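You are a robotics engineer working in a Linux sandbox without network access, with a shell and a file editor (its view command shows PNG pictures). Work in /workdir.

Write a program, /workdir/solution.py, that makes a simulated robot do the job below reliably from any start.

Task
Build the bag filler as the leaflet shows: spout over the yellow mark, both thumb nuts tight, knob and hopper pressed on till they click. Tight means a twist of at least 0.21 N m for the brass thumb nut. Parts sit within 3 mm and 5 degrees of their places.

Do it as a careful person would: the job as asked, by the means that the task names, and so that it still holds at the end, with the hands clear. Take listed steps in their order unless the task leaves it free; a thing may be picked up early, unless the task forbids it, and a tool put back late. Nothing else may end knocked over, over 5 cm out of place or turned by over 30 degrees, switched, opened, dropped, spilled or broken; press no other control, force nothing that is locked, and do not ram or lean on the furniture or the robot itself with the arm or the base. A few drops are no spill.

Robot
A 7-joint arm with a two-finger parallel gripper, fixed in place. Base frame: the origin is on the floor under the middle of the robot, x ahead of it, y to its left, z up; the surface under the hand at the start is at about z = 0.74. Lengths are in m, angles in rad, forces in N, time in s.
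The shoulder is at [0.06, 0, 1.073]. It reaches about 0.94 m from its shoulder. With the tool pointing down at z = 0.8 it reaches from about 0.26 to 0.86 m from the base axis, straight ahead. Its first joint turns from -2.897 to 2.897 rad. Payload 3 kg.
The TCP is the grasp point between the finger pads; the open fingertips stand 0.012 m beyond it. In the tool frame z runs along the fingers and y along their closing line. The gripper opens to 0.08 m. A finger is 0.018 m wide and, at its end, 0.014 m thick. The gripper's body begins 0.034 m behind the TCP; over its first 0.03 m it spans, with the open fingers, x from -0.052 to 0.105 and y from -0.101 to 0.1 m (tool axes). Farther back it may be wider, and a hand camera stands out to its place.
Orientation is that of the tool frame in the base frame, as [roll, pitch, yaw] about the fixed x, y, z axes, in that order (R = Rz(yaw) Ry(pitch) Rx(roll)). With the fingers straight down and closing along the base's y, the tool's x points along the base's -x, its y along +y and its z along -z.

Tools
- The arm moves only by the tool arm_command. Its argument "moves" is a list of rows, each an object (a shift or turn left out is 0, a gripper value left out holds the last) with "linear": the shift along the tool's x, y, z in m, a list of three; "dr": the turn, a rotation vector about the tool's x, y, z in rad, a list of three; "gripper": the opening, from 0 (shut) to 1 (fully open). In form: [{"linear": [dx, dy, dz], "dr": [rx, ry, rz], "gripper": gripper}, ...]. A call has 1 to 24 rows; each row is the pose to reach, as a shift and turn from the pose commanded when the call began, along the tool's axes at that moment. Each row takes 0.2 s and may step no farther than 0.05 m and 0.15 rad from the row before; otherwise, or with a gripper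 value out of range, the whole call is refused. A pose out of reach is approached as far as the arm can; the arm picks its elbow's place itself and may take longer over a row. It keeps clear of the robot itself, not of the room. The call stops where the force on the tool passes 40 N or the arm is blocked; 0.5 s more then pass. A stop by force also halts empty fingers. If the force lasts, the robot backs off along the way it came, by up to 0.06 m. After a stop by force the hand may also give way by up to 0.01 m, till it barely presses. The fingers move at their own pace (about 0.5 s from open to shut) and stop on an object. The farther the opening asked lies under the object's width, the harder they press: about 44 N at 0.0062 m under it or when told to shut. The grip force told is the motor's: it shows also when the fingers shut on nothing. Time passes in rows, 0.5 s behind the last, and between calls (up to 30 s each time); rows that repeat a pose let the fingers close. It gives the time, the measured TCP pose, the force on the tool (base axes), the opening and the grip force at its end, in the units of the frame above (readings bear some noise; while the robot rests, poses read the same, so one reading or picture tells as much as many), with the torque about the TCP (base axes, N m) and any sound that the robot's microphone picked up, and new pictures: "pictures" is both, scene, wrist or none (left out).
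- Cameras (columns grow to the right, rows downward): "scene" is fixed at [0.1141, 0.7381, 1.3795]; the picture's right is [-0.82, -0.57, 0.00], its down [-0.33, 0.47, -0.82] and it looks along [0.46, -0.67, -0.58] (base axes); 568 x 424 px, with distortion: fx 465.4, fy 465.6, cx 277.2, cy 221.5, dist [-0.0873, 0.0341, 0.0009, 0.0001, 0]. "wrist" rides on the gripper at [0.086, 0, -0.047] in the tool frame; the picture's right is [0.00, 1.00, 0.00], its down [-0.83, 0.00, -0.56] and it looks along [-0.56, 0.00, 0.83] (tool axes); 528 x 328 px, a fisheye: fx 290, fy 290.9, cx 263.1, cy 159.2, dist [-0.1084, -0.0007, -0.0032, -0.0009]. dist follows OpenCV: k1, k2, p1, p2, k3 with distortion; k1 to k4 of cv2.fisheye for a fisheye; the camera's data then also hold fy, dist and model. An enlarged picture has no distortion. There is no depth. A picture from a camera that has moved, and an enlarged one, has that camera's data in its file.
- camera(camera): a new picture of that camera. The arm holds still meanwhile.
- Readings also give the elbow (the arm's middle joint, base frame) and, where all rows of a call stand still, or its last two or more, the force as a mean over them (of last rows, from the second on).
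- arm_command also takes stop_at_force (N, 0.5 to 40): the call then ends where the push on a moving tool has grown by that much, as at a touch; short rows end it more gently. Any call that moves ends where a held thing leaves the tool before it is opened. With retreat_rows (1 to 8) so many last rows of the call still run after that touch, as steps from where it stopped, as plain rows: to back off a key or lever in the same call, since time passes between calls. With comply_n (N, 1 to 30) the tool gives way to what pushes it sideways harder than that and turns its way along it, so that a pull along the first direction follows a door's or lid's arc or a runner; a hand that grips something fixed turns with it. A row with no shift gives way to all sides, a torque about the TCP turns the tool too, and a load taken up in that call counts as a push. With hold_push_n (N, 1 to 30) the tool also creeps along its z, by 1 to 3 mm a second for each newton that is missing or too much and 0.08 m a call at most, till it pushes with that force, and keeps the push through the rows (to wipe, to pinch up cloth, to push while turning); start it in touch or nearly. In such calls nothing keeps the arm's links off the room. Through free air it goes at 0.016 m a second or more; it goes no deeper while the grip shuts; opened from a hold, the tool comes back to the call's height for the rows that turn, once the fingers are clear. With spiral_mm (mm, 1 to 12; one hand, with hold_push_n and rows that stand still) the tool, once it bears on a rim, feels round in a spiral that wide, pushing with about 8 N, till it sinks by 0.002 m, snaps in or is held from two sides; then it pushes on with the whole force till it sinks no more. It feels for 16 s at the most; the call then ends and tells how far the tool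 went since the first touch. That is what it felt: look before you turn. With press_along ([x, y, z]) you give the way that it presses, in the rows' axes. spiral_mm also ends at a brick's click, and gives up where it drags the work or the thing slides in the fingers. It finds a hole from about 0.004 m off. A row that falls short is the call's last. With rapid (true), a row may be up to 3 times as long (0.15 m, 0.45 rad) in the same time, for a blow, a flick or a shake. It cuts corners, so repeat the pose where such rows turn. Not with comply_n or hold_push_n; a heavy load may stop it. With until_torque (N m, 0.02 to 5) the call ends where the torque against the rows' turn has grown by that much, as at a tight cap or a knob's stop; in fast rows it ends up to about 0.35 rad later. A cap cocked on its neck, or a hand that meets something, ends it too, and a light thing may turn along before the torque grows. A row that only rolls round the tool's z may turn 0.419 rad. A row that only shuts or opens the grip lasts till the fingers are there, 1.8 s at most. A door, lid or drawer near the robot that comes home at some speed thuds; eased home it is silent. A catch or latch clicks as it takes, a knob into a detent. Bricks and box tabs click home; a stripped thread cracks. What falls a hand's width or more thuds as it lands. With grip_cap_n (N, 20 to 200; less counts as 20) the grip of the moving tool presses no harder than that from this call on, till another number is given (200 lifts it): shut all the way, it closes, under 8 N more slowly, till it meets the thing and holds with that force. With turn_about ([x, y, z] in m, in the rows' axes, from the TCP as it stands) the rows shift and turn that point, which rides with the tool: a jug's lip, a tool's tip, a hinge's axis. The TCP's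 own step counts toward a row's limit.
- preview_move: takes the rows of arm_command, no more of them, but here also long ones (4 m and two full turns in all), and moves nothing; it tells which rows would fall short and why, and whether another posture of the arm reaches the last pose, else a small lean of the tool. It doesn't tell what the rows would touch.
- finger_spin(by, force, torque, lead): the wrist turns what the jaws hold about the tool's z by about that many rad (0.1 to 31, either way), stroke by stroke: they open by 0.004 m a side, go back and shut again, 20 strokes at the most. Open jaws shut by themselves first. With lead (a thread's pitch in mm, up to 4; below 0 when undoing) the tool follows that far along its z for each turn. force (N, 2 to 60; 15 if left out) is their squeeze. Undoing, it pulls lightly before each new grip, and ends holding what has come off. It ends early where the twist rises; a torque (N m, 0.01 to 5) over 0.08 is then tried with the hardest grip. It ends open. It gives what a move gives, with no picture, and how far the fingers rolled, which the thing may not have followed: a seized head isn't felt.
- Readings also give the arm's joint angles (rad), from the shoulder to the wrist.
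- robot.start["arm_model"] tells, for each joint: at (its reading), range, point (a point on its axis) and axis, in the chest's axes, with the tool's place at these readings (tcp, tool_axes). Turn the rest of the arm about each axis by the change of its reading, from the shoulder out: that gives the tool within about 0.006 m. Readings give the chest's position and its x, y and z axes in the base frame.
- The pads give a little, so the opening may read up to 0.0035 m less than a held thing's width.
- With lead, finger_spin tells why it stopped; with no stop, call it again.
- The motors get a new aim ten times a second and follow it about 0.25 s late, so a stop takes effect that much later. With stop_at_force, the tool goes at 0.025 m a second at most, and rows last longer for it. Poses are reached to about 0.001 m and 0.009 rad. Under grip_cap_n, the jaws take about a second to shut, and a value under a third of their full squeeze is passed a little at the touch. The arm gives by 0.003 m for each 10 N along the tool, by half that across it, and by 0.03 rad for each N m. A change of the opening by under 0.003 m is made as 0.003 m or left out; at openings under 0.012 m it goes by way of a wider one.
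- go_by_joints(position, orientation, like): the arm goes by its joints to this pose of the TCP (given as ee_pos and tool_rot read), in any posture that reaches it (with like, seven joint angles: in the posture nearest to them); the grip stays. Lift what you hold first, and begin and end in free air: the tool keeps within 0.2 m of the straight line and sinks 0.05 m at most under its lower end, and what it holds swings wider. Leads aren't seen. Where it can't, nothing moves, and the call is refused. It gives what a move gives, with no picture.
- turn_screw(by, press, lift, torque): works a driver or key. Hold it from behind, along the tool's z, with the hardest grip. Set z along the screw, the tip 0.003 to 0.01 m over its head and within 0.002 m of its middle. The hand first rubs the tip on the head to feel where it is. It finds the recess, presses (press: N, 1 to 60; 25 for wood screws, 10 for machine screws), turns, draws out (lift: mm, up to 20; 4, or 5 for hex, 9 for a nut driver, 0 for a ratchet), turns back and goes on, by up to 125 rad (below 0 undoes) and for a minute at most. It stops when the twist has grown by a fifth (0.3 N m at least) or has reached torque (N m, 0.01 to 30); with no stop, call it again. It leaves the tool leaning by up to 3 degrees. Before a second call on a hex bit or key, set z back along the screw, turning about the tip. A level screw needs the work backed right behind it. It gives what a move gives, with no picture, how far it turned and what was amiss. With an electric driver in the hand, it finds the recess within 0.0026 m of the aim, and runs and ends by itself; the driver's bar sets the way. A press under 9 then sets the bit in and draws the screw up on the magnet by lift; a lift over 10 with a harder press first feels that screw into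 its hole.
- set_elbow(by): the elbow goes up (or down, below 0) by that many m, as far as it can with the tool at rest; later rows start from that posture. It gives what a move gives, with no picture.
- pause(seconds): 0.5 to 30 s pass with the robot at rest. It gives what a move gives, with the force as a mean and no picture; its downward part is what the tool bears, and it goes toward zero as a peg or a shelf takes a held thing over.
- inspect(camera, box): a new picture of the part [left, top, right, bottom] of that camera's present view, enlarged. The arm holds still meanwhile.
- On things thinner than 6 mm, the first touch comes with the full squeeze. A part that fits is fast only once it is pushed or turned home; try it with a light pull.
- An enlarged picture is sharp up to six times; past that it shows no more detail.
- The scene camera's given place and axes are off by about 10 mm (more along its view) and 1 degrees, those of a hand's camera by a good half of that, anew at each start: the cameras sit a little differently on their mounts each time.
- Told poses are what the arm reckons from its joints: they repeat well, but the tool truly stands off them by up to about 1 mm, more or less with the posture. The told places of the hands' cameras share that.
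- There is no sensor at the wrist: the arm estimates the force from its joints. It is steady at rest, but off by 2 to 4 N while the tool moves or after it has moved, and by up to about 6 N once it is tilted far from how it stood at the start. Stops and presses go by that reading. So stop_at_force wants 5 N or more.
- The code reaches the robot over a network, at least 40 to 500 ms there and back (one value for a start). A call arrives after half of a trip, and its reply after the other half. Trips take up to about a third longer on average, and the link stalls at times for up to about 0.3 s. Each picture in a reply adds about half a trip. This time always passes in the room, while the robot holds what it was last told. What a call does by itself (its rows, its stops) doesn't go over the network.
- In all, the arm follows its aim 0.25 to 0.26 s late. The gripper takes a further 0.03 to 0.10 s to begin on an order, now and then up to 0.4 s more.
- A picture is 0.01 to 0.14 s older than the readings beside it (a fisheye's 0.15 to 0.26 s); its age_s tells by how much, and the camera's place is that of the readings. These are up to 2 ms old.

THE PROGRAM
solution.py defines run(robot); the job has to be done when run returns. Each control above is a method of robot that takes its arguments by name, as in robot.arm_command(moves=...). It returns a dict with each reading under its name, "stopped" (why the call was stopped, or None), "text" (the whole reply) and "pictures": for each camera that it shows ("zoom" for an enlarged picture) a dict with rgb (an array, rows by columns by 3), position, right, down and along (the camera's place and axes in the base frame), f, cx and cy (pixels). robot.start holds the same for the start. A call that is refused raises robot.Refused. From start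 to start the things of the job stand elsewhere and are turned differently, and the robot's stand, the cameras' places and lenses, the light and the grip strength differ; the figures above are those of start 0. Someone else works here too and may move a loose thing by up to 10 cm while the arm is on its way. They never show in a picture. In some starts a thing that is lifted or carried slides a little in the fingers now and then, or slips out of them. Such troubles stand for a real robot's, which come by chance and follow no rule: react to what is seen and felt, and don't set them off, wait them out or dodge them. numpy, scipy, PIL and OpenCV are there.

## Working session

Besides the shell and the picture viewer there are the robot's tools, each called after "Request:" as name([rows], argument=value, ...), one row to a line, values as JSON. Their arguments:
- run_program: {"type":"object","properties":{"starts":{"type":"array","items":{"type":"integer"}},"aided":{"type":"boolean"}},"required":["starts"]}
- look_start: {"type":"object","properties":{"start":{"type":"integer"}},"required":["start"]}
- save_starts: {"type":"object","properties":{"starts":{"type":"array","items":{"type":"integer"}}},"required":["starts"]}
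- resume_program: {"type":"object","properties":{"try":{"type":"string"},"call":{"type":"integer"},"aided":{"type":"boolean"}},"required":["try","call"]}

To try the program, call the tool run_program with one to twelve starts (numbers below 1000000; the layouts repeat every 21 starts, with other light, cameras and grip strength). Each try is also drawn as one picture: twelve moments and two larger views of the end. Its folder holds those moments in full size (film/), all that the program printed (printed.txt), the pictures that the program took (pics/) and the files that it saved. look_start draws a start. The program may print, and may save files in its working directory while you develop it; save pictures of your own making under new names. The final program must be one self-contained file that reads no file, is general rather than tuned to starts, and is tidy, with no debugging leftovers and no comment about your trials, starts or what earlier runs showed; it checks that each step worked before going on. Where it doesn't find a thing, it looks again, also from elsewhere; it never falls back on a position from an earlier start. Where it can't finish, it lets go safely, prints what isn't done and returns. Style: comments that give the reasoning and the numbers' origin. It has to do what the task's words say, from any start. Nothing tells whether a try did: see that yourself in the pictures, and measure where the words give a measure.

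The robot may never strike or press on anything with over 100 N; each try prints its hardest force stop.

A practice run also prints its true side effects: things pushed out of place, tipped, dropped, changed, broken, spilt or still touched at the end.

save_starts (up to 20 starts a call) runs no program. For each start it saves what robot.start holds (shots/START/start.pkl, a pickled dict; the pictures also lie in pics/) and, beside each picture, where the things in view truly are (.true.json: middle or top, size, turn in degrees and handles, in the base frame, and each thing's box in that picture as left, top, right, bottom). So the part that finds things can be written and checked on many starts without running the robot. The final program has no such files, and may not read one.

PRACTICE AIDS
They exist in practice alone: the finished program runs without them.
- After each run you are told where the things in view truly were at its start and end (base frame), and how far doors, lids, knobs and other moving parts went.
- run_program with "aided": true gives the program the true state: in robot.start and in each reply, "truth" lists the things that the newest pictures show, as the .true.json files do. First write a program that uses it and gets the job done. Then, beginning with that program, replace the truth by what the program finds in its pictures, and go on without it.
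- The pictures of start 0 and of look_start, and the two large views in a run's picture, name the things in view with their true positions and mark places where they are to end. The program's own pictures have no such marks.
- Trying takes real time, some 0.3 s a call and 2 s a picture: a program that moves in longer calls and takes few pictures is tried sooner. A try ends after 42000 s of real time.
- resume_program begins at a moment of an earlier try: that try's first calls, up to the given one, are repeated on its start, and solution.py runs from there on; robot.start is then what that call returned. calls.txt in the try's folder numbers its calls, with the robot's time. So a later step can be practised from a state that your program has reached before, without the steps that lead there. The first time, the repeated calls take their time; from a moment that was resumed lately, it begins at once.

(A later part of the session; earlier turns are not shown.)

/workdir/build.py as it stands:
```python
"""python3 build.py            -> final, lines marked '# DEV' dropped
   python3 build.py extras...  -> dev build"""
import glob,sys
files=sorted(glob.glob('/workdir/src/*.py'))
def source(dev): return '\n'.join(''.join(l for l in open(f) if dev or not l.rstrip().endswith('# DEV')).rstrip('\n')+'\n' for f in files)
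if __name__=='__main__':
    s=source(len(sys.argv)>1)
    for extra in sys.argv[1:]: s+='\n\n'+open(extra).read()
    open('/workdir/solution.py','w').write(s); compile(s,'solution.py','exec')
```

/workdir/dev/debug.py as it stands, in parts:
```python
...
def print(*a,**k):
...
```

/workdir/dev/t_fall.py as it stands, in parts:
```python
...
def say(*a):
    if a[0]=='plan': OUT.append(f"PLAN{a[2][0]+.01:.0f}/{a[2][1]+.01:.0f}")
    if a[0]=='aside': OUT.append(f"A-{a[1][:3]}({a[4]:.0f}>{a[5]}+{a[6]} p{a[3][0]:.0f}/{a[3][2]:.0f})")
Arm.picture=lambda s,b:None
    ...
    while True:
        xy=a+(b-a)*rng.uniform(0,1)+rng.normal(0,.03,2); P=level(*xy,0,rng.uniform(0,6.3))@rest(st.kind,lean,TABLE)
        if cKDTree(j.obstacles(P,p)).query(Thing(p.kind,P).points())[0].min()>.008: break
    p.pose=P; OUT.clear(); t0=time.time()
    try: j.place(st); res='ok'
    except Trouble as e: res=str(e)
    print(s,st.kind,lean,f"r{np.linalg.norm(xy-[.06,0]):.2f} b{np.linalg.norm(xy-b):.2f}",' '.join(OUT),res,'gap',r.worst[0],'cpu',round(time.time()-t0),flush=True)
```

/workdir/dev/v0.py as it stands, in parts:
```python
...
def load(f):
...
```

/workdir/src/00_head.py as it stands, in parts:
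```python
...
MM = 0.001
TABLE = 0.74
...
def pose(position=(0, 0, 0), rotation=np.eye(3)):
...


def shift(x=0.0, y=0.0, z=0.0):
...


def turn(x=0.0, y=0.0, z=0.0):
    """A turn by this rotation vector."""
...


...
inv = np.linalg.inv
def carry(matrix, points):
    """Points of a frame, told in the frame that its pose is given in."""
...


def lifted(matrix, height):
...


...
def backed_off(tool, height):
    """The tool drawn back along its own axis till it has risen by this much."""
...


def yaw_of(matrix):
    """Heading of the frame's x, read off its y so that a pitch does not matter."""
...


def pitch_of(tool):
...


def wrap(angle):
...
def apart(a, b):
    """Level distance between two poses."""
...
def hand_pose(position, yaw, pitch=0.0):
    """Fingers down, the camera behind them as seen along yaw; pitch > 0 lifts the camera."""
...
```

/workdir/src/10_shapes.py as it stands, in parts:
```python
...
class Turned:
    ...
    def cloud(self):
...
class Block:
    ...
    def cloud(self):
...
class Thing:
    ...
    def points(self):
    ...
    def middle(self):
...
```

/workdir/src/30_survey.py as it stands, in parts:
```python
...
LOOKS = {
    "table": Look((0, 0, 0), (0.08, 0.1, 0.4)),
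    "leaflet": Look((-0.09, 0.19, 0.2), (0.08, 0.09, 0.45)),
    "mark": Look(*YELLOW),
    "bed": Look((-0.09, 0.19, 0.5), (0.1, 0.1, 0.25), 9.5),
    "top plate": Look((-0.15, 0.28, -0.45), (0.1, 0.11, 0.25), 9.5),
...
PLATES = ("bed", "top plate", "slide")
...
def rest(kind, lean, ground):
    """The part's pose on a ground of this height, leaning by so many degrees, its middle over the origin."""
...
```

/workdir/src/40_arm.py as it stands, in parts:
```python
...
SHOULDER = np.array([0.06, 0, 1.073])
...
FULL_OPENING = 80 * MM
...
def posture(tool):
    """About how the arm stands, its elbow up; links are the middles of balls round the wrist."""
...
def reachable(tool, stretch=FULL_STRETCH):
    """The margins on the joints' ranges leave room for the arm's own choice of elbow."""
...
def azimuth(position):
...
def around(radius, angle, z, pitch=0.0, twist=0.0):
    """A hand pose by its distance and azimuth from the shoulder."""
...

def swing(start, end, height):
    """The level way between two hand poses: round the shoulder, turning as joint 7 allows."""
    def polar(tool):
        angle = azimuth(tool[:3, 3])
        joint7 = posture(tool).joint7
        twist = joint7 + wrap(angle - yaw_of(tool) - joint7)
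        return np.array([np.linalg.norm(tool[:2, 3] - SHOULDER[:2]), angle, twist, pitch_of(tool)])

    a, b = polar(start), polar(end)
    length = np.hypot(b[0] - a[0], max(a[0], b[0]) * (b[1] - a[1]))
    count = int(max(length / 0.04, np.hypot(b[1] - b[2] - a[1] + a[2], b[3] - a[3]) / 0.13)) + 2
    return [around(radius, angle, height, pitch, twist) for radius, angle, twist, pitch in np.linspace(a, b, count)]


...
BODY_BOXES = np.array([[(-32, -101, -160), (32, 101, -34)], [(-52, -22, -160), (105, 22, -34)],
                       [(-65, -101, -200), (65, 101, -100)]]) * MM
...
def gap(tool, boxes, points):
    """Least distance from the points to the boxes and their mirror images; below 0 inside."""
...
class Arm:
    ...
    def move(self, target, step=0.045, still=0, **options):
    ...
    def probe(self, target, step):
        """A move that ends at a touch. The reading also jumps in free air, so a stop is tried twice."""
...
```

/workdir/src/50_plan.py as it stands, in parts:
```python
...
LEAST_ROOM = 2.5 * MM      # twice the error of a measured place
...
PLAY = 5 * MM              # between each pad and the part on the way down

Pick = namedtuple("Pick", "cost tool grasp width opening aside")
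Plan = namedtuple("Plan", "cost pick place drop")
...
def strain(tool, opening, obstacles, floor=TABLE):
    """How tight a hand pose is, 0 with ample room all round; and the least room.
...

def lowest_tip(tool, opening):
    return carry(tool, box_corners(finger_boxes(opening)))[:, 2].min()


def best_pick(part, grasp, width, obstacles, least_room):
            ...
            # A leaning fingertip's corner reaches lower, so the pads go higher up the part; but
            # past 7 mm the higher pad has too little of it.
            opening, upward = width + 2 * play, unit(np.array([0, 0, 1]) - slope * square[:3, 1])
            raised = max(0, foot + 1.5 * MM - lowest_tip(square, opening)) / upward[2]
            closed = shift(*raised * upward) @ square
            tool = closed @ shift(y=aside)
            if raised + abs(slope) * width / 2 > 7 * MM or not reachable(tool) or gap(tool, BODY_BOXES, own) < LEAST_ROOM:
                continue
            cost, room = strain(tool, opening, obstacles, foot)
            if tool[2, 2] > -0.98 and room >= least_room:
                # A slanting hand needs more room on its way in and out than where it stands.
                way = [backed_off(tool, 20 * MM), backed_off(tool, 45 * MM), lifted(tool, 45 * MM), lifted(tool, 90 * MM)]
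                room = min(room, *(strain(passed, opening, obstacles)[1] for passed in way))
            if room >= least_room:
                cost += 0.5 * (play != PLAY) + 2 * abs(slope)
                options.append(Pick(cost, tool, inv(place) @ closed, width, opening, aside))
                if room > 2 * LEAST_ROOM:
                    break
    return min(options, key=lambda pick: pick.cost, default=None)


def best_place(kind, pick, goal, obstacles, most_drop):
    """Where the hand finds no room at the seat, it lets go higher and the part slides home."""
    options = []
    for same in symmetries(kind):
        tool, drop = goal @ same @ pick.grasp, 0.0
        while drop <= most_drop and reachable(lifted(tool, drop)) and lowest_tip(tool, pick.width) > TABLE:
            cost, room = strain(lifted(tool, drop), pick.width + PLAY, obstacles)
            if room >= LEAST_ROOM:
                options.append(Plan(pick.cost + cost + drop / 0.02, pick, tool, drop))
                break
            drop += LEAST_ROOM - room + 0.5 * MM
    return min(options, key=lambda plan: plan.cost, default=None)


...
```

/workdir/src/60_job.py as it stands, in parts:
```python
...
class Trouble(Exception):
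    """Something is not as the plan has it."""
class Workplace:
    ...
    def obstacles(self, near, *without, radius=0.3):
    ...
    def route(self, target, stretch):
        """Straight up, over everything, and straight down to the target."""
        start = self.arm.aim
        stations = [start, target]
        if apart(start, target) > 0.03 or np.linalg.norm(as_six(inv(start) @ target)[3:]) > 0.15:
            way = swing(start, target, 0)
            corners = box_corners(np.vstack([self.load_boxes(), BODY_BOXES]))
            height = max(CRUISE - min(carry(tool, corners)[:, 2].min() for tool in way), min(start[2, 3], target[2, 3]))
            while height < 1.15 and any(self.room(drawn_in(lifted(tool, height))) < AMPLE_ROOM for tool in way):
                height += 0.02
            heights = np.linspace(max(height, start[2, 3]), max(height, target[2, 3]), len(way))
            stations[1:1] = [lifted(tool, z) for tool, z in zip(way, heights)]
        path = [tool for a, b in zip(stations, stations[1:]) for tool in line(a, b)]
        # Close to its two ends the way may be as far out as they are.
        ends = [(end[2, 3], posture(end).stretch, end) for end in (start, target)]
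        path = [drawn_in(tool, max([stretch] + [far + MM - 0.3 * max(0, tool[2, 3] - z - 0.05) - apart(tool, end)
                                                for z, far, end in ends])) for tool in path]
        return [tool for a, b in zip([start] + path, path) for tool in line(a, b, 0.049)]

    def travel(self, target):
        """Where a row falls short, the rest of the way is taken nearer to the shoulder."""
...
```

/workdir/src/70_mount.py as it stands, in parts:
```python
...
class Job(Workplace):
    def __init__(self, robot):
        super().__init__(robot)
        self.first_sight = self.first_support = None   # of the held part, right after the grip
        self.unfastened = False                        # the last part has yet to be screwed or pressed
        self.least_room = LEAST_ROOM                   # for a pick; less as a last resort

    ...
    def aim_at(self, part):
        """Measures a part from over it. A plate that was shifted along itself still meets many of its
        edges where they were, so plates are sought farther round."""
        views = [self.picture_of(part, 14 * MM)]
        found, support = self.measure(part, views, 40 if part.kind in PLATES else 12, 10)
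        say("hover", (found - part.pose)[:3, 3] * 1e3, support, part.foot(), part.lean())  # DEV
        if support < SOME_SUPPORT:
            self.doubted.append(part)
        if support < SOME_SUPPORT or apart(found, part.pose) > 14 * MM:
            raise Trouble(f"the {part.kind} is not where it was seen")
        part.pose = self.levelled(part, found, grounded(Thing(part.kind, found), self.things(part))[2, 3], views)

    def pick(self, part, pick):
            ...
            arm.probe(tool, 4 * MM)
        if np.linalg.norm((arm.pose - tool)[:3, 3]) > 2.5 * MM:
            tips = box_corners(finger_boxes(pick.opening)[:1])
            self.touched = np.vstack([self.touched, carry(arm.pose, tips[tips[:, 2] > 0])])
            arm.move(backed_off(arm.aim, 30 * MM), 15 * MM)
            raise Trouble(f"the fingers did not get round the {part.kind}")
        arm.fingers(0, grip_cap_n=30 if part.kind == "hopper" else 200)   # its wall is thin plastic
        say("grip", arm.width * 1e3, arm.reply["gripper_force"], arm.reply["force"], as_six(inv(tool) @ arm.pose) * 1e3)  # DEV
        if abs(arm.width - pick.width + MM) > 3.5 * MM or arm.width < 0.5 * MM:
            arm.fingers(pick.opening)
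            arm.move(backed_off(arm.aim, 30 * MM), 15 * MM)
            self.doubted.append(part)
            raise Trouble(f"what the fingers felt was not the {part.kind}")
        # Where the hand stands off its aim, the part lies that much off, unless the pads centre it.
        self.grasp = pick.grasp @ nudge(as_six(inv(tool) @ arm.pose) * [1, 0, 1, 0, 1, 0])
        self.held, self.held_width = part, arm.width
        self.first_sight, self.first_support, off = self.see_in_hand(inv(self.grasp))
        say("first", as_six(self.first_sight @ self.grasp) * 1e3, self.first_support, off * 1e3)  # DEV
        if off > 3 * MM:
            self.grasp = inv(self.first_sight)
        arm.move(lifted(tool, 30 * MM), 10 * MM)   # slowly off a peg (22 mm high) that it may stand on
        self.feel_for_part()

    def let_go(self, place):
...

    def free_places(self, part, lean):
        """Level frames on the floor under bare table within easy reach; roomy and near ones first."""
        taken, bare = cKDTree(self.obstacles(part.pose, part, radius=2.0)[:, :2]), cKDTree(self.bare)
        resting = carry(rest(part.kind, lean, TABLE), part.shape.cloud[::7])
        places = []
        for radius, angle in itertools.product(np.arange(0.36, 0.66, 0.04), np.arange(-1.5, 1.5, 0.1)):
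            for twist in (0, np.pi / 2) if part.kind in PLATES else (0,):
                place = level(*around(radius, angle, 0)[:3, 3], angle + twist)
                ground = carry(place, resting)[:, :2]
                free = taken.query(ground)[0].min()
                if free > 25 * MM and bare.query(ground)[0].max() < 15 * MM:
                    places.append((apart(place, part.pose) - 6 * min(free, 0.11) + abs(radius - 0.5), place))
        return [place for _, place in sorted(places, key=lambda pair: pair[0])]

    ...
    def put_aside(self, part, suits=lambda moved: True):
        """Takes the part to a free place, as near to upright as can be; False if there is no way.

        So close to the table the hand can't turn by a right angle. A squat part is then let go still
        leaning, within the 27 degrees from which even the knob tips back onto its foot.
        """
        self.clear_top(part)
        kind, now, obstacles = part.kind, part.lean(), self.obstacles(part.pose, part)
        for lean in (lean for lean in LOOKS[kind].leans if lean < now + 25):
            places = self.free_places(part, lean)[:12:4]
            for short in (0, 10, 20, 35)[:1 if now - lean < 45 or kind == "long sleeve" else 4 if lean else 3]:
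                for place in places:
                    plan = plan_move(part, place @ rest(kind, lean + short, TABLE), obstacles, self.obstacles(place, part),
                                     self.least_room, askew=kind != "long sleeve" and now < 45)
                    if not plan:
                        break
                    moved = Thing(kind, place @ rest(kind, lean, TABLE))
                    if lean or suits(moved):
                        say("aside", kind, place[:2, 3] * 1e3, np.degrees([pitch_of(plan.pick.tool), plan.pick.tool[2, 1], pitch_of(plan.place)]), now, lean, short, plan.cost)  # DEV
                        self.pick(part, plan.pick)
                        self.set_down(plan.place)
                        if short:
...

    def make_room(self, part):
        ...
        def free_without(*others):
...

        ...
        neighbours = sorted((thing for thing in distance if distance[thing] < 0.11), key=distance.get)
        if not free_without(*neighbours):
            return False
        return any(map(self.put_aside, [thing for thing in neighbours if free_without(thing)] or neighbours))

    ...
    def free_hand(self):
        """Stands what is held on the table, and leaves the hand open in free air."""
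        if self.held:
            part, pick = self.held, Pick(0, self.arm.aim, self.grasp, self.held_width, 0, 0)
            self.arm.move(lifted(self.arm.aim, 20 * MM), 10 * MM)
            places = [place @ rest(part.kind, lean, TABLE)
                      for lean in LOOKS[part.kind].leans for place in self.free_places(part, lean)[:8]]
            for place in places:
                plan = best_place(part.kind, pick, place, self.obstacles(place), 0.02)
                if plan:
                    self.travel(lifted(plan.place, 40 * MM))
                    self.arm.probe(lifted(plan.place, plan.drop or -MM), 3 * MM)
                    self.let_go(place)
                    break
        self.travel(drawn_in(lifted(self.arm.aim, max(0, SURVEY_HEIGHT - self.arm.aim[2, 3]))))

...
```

```bash
cd /workdir && python3 - <<'E'
def rep(f,a,b):
    s=open(f).read(); assert s.count(a)==1,(f,a,s.count(a)); open(f,'w').write(s.replace(a,b))
rep('src/40_arm.py','''    def polar(tool):
        angle = azimuth(tool[:3, 3])
        joint7 = posture(tool).joint7
        twist = joint7 + wrap(angle - yaw_of(tool) - joint7)
        return np.array([np.linalg.norm(tool[:2, 3] - SHOULDER[:2]), angle, twist, pitch_of(tool)])

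    a, b = polar(start), polar(end)
''','''    a, b = (np.array([apart(tool, pose(SHOULDER)), azimuth(tool[:3, 3]), posture(tool).joint7, pitch_of(tool)])
            for tool in (start, end))
''')
rep('src/40_arm.py','''    return [around(radius, angle, height, pitch, twist) for radius, angle, twist, pitch in np.linspace(a, b, count)]''',
'''    return [around(radius, angle, 0, pitch, np.arctan2(np.sin(joint7) * np.cos(pitch), np.cos(joint7)))
            for radius, angle, joint7, pitch in np.linspace(a, b, count)]''')
rep('src/40_arm.py','''def swing(start, end, height):
    """The level way between two hand poses: round the shoulder, turning as joint 7 allows."""''','''def swing(start, end):
    """The way between two hand poses, laid on the floor: round the shoulder, with joint 7 turning evenly."""''')
rep('src/60_job.py','swing(start, target, 0)','swing(start, target)')
rep('src/50_plan.py','''Pick = namedtuple("Pick", "cost tool grasp width opening aside")''',
'''# The jaws come down `aside` of the grasp, and may feel a width that is `slack` off the expected one.
Pick = namedtuple("Pick", "cost tool grasp width opening aside slack", defaults=[0.0, 3.5 * MM])''')
rep('src/50_plan.py','''            cost, room = strain(tool, opening, obstacles, foot)
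            if tool[2, 2] > -0.98 and room >= least_room:
                # A slanting hand needs more room on its way in and out than where it stands.
                way = [backed_off(tool, 20 * MM), backed_off(tool, 45 * MM), lifted(tool, 45 * MM), lifted(tool, 90 * MM)]
                room = min(room, *(strain(passed, opening, obstacles)[1] for passed in way))
''','''            cost, room = pick_strain(tool, opening, obstacles, foot)
''')
rep('src/50_plan.py','''def lowest_tip(''','''def pick_strain(tool, opening, obstacles, floor):
    """A slanting hand needs more room on its way in and out than where it stands."""
    cost, room = strain(tool, opening, obstacles, floor)
    if tool[2, 2] > -0.98 and room > 0:
        way = [backed_off(tool, 20 * MM), backed_off(tool, 45 * MM), lifted(tool, 45 * MM), lifted(tool, 90 * MM)]
        room = min(room, *(strain(passed, opening, obstacles)[1] for passed in way))
    return cost, room


def lowest_tip(''')
rep('src/50_plan.py','''def best_place(''','''def rough_pick(part, obstacles, least_room):
    """A grip from whichever side has room, the narrower the better; None if there is none.

    The jaws may turn the part, so this only does for getting it out into the open.
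    """
    options, own, foot = [], part.points(), part.foot()
    size = part.shape.high - part.shape.low
    off_middle = 0.3 * size * (size > 1.5 * np.median(size))   # long parts can also be taken near an end
    for share, yaw, pitch, rise in itertools.product((0, -1, 1) if off_middle.any() else (0,), np.arange(0, 360, 15),
                                                     (0, -15, 15, -25, 30, 45), (0, 7 * MM)):
        tool = hand_pose(carry(part.pose, part.shape.middle + share * off_middle), *np.radians([yaw, pitch]))
        tool = lifted(tool, max(rise, foot + 1.5 * MM - lowest_tip(tool, 0)))
        local = carry(inv(tool), own)
        between = local[np.abs(local[:, 0]) < 12 * MM, 1]
        tool, width = tool @ shift(y=(between.min() + between.max()) / 2), np.ptp(between)
        opening = width + 1.5 * PLAY
        if opening < FULL_OPENING and reachable(tool) and gap(tool, BODY_BOXES, own) > LEAST_ROOM:
            cost, room = pick_strain(tool, opening, obstacles, foot)
            if room >= least_room:
                cost += (width + rise) / 0.02 + abs(pitch) / 30 + abs(share)
                options.append(Pick(cost, tool, inv(part.pose) @ tool, width, opening, slack=0.7 * width))
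    return min(options, key=lambda pick: pick.cost, default=None)


def best_place(''')
f='src/70_mount.py'
rep(f,'''+ MM) > 3.5 * MM or arm.width''','''+ MM) > pick.slack or arm.width''')
rep(f,'''        self.held, self.held_width = part, arm.width
''','''        self.held, self.held_width = part, arm.width
        self.resting = turn(z=-yaw_of(tool)) @ shift(*-part.middle()[:2], TABLE - part.foot()) @ part.pose
''')
rep(f,'''        self.unfastened = False                        # the''','''        self.resting = None                            # how it lay, as on the table over the origin
        self.unfastened = False                        # the''')
rep(f,'''    def free_places(self, part, lean):
        """Level frames on the floor under bare table within easy reach; roomy and near ones first."""''','''    def free_places(self, part, resting):
        """Level frames on the floor, x outward, with bare table for the resting part; roomy and near ones first."""''')
rep(f,'''        resting = carry(rest(part.kind, lean, TABLE), part.shape.cloud[::7])
''','')
rep(f,'''ground = carry(place, resting)[:, :2]''','''ground = carry(place @ resting, part.shape.cloud[::7])[:, :2]''')
rep(f,'''            places = self.free_places(part, lean)[:12:4]
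''','''            # A part that is left lying gets its top towards the robot: from there it is easiest to stand up.
            facing = turn(z=np.pi * (lean > 0))
            places = [place @ facing for place in self.free_places(part, facing @ rest(kind, lean, TABLE))[:12:4]]
''')
rep(f,'''                break
        self.doubted.append(part)
''','''                break
        if part.lean() > 1 and (pick := rough_pick(part, self.obstacles(part.pose, part), self.least_room)):
            say("rough", np.degrees(pitch_of(pick.tool)), pick.width * 1e3, pick.cost)  # DEV
            self.pick(part, pick)
            raise Trouble(f"the {part.kind} lay too awkwardly to be stood up")
        self.doubted.append(part)
''')
rep(f,'''        """Stands what is held on the table, and leaves the hand open in free air."""
        if self.held:
            part, pick = self.held, Pick(0, self.arm.aim, self.grasp, self.held_width, 0, 0)
            self.arm.move(lifted(self.arm.aim, 20 * MM), 10 * MM)
            places = [place @ rest(part.kind, lean, TABLE)
                      for lean in LOOKS[part.kind].leans for place in self.free_places(part, lean)[:8]]
            for place in places:
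                plan = best_place(part.kind, pick, place, self.obstacles(place), 0.02)
                if plan:
                    self.travel(lifted(plan.place, 40 * MM))
                    self.arm.probe(lifted(plan.place, plan.drop or -MM), 3 * MM)
                    self.let_go(place)
                    break
''','''        """Lays what is held on the table, the way up that it was found, and lifts the hand clear."""
        if self.held:
            pick = Pick(0, self.arm.aim, self.grasp, self.held_width, 0)
            self.arm.move(lifted(self.arm.aim, 20 * MM), 10 * MM)
            for place in self.free_places(self.held, self.resting):
                plan = best_place(self.held.kind, pick, place @ self.resting, self.obstacles(place), 0.02)
                if plan:
                    self.travel(lifted(plan.place, 40 * MM))
                    self.arm.probe(lifted(plan.place, plan.drop or -MM), 3 * MM)
                    self.let_go(place @ self.resting)
                    break
''')
s=open('dev/t_fall.py').read()
s=s.replace('''    try: j.place(st); res='ok'
    except Trouble as e: res=str(e)
''','''    for att in range(3):
        try:
            if att: j.free_hand()
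            j.place(st); res='ok'; break
        except Trouble as e: res=str(e); OUT.append('T:'+res[-12:])
''').replace("    if a[0]=='aside'","    if a[0]=='rough': OUT.append(f'ROUGH p{a[1]:.0f} w{a[2]:.0f}')\n    if a[0]=='aside'").replace("rng.uniform(0,1)","rng.uniform(0.3,1)")
open('dev/t_fall.py','w').write(s)
E
export OMP_NUM_THREADS=1; (timeout 560 python3 dev/t_fall.py 1 2 > dev/a.txt 2>&1 &); timeout 560 python3 dev/t_fall.py 2 2 > dev/b.txt 2>&1; sleep 15; cat dev/a.txt dev/b.txt | sort -k2,3 -s
```

```text
37 hopper 180 r0.60 b0.19 A-hop(180>63+20 p-50/47) A-hop(63>63+0 p47/47) A-hop(63>63+0 p47/47) A-hop(63>63+0 p47/47) A-hop(63>63+0 p47/47) A-hop(63>63+0 p47/47) T:p the hopper A-hop(63>63+0 p47/47) A-hop(63>63+0 p47/47) A-hop(63>63+0 p47/47) A-hop(63>63+0 p47/47) A-hop(63>63+0 p47/47) A-hop(63>63+0 p47/47) T:p the hopper A-hop(63>63+0 p47/47) A-hop(63>63+0 p47/47) A-hop(63>63+0 p47/47) A-hop(63>63+0 p47/47) A-hop(63>63+0 p47/47) A-hop(63>63+0 p47/47) T:p the hopper there is no way to grip the hopper gap 0.0047 cpu 76
37 hopper 180 r0.56 b0.16 A-hop(180>63+20 p-50/47) A-hop(63>63+0 p47/47) A-hop(63>63+0 p47/47) A-hop(63>63+0 p47/47) A-hop(63>63+0 p47/47) A-hop(63>63+0 p47/47) T:p the hopper A-hop(63>63+0 p47/47) A-hop(63>63+0 p47/47) A-hop(63>63+0 p47/47) A-hop(63>63+0 p47/47) A-hop(63>63+0 p47/47) A-hop(63>63+0 p47/47) T:p the hopper A-hop(63>63+0 p47/47) A-hop(63>63+0 p47/47) A-hop(63>63+0 p47/47) A-hop(63>63+0 p47/47) A-hop(63>63+0 p47/47) A-hop(63>63+0 p47/47) T:p the hopper there is no way to grip the hopper gap 0.0047 cpu 67
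33 hopper 63 r0.65 b0.22 A-hop(63>0+0 p53/-10) PLAN0/0 ok gap 0.0222 cpu 5
39 hopper 63 r0.68 b0.23 A-hop(63>0+0 p53/-10) PLAN0/0 ok gap 0.0103 cpu 3
27 knob 78 r0.57 b0.12 A-kno(78>0+10 p43/-26) PLAN0/0 ok gap 0.0058 cpu 6
35 knob 78 r0.76 b0.10 T:rip the knob T:rip the knob T:rip the knob there is no way to grip the knob gap 0.1808 cpu 16
27 long sleeve 90 r0.70 b0.16 A-lon(90>0+0 p-15/75) PLAN0/0 ok gap 0.003 cpu 26
26 long sleeve 90 r0.64 b0.13 A-lon(90>90+0 p15/15) A-lon(90>0+0 p-15/75) PLAN0/0 ok gap 0.003 cpu 17
37 long sleeve 90 r0.50 b0.09 A-sli(0>0+0 p-0/-0) A-lon(90>0+0 p40/-50) PLAN0/0 ok gap 0.003 cpu 35
39 long sleeve 90 r0.62 b0.14 A-lon(90>90+0 p-15/-15) A-lon(90>0+0 p40/-50) PLAN0/0 ok gap 0.003 cpu 16
25 nut 180 r0.46 b0.08 T:grip the nut T:grip the nut T:grip the nut there is no way to grip the nut gap 0.2236 cpu 112
26 nut 180 r0.65 b0.10 A-nut(180>90+20 p-25/45) A-nut(90>90+0 p-15/-15) A-nut(90>90+0 p-15/-15) A-nut(90>90+0 p-15/-15) A-nut(90>90+0 p-15/-15) A-nut(90>90+0 p-15/-15) ROUGH p-0 w16 T: be stood up A-nut(90>90+0 p15/15) A-nut(90>90+0 p-15/-15) A-nut(90>90+0 p-15/-15) A-nut(90>90+0 p-15/-15) A-nut(90>90+0 p-15/-15) A-nut(90>90+0 p-15/-15) ROUGH p-0 w16 T: be stood up A-nut(90>90+0 p15/15) A-nut(90>90+0 p-15/-15) A-nut(90>90+0 p-15/-15) A-nut(90>90+0 p-15/-15) A-nut(90>90+0 p-15/-15) A-nut(90>90+0 p-15/-15) ROUGH p-0 w16 T: be stood up the nut lay too awkwardly to be stood up gap 0.0026 cpu 102
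23 nut 90 r0.63 b0.11 ROUGH p-15 w16 T: be stood up A-nut(90>90+0 p15/15) A-nut(90>90+0 p-15/-15) A-nut(90>90+0 p-15/-15) A-nut(90>90+0 p-15/-15) A-nut(90>90+0 p-15/-15) A-nut(90>90+0 p-15/-15) ROUGH p-0 w17 T: be stood up A-nut(90>90+0 p15/15) A-nut(90>90+0 p-15/-15) A-nut(90>90+0 p-15/-15) A-nut(90>90+0 p-15/-15) A-nut(90>90+0 p-15/-15) A-nut(90>90+0 p-15/-15) ROUGH p-0 w17 T: be stood up the nut lay too awkwardly to be stood up gap 0.0138 cpu 43
22 nut 90 r0.64 b0.08 ROUGH p-15 w17 T: be stood up A-nut(90>90+0 p-10/-10) A-nut(90>90+0 p-15/-15) A-nut(90>90+0 p-15/-15) A-nut(90>90+0 p-15/-15) A-nut(90>90+0 p-15/-15) A-nut(90>90+0 p-15/-15) ROUGH p-0 w16 T: be stood up A-nut(90>90+0 p15/15) A-nut(90>90+0 p-15/-15) A-nut(90>90+0 p-15/-15) A-nut(90>90+0 p-15/-15) A-nut(90>90+0 p-15/-15) A-nut(90>90+0 p-15/-15) ROUGH p-0 w16 T: be stood up the nut lay too awkwardly to be stood up gap 0.0101 cpu 49
31 short sleeve 90 r0.45 b0.10 ROUGH p-15 w32 T: be stood up PLAN35/-55 ok gap 0.0038 cpu 25
37 short sleeve 90 r0.53 b0.10 A-sho(90>90+0 p-15/15) PLAN35/-55 ok gap 0.0063 cpu 20
28 spout 180 r0.63 b0.13 A-spo(180>82+20 p-30/48) A-spo(82>82+0 p-12/-12) A-spo(82>82+0 p-12/-12) A-spo(82>82+0 p-12/-12) A-spo(82>82+0 p-12/-12) A-spo(82>82+0 p-12/-12) ROUGH p-0 w33 T: be stood up A-spo(82>82+0 p-12/-12) A-spo(82>82+0 p-12/-12) A-spo(82>82+0 p-12/-12) A-spo(82>82+0 p-12/-12) A-spo(82>82+0 p-12/-12) A-spo(82>82+0 p-12/-12) ROUGH p-0 w33 T: be stood up A-spo(82>82+0 p-12/-12) A-spo(82>82+0 p-12/-12) A-spo(82>82+0 p-12/-12) A-spo(82>82+0 p-12/-12) A-spo(82>82+0 p-12/-12) A-spo(82>82+0 p-12/-12) ROUGH p-0 w33 T: be stood up the spout lay too awkwardly to be stood up gap 0.0045 cpu 146
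25 spout 180 r0.56 b0.30 A-spo(180>82+20 p50/-28) A-spo(82>82+0 p22/22) A-spo(82>82+0 p22/22) A-spo(82>82+0 p22/22) A-spo(82>82+0 p22/22) A-spo(82>82+0 p22/22) ROUGH p-0 w33 T: be stood up A-spo(82>82+0 p22/22) A-spo(82>82+0 p22/22) A-spo(82>82+0 p22/22) A-spo(82>82+0 p22/22) A-spo(82>82+0 p22/22) A-spo(82>82+0 p22/22) ROUGH p-0 w33 T: be stood up A-spo(82>82+0 p22/22) A-spo(82>82+0 p22/22) A-spo(82>82+0 p22/22) A-spo(82>82+0 p22/22) A-spo(82>82+0 p22/22) A-spo(82>82+0 p22/22) ROUGH p-0 w33 T: be stood up the spout lay too awkwardly to be stood up gap 0.0055 cpu 128
28 spout 82 r0.60 b0.10 ROUGH p-15 w44 T: be stood up A-spo(82>0+0 p47/-35) PLAN-5/-5 ok gap 0.0059 cpu 41
25 spout 82 r0.63 b0.30 A-hop(0>0+0 p-0/-0) A-hop(0>0+0 p0/-0) A-hop(0>0+0 p-0/-0) A-hop(0>0+0 p-0/-0) A-hop(0>0+0 p0/-0) A-hop(0>0+0 p-0/-0) ROUGH p-0 w52 T: be stood up A-spo(82>0+20 p42/-21) PLAN-5/-5 ok gap 0.0044 cpu 65
33 spout 82 r0.61 b0.17 ROUGH p-15 w46 T: be stood up A-spo(82>0+0 p47/-35) PLAN-5/-5 ok gap 0.0059 cpu 24
```

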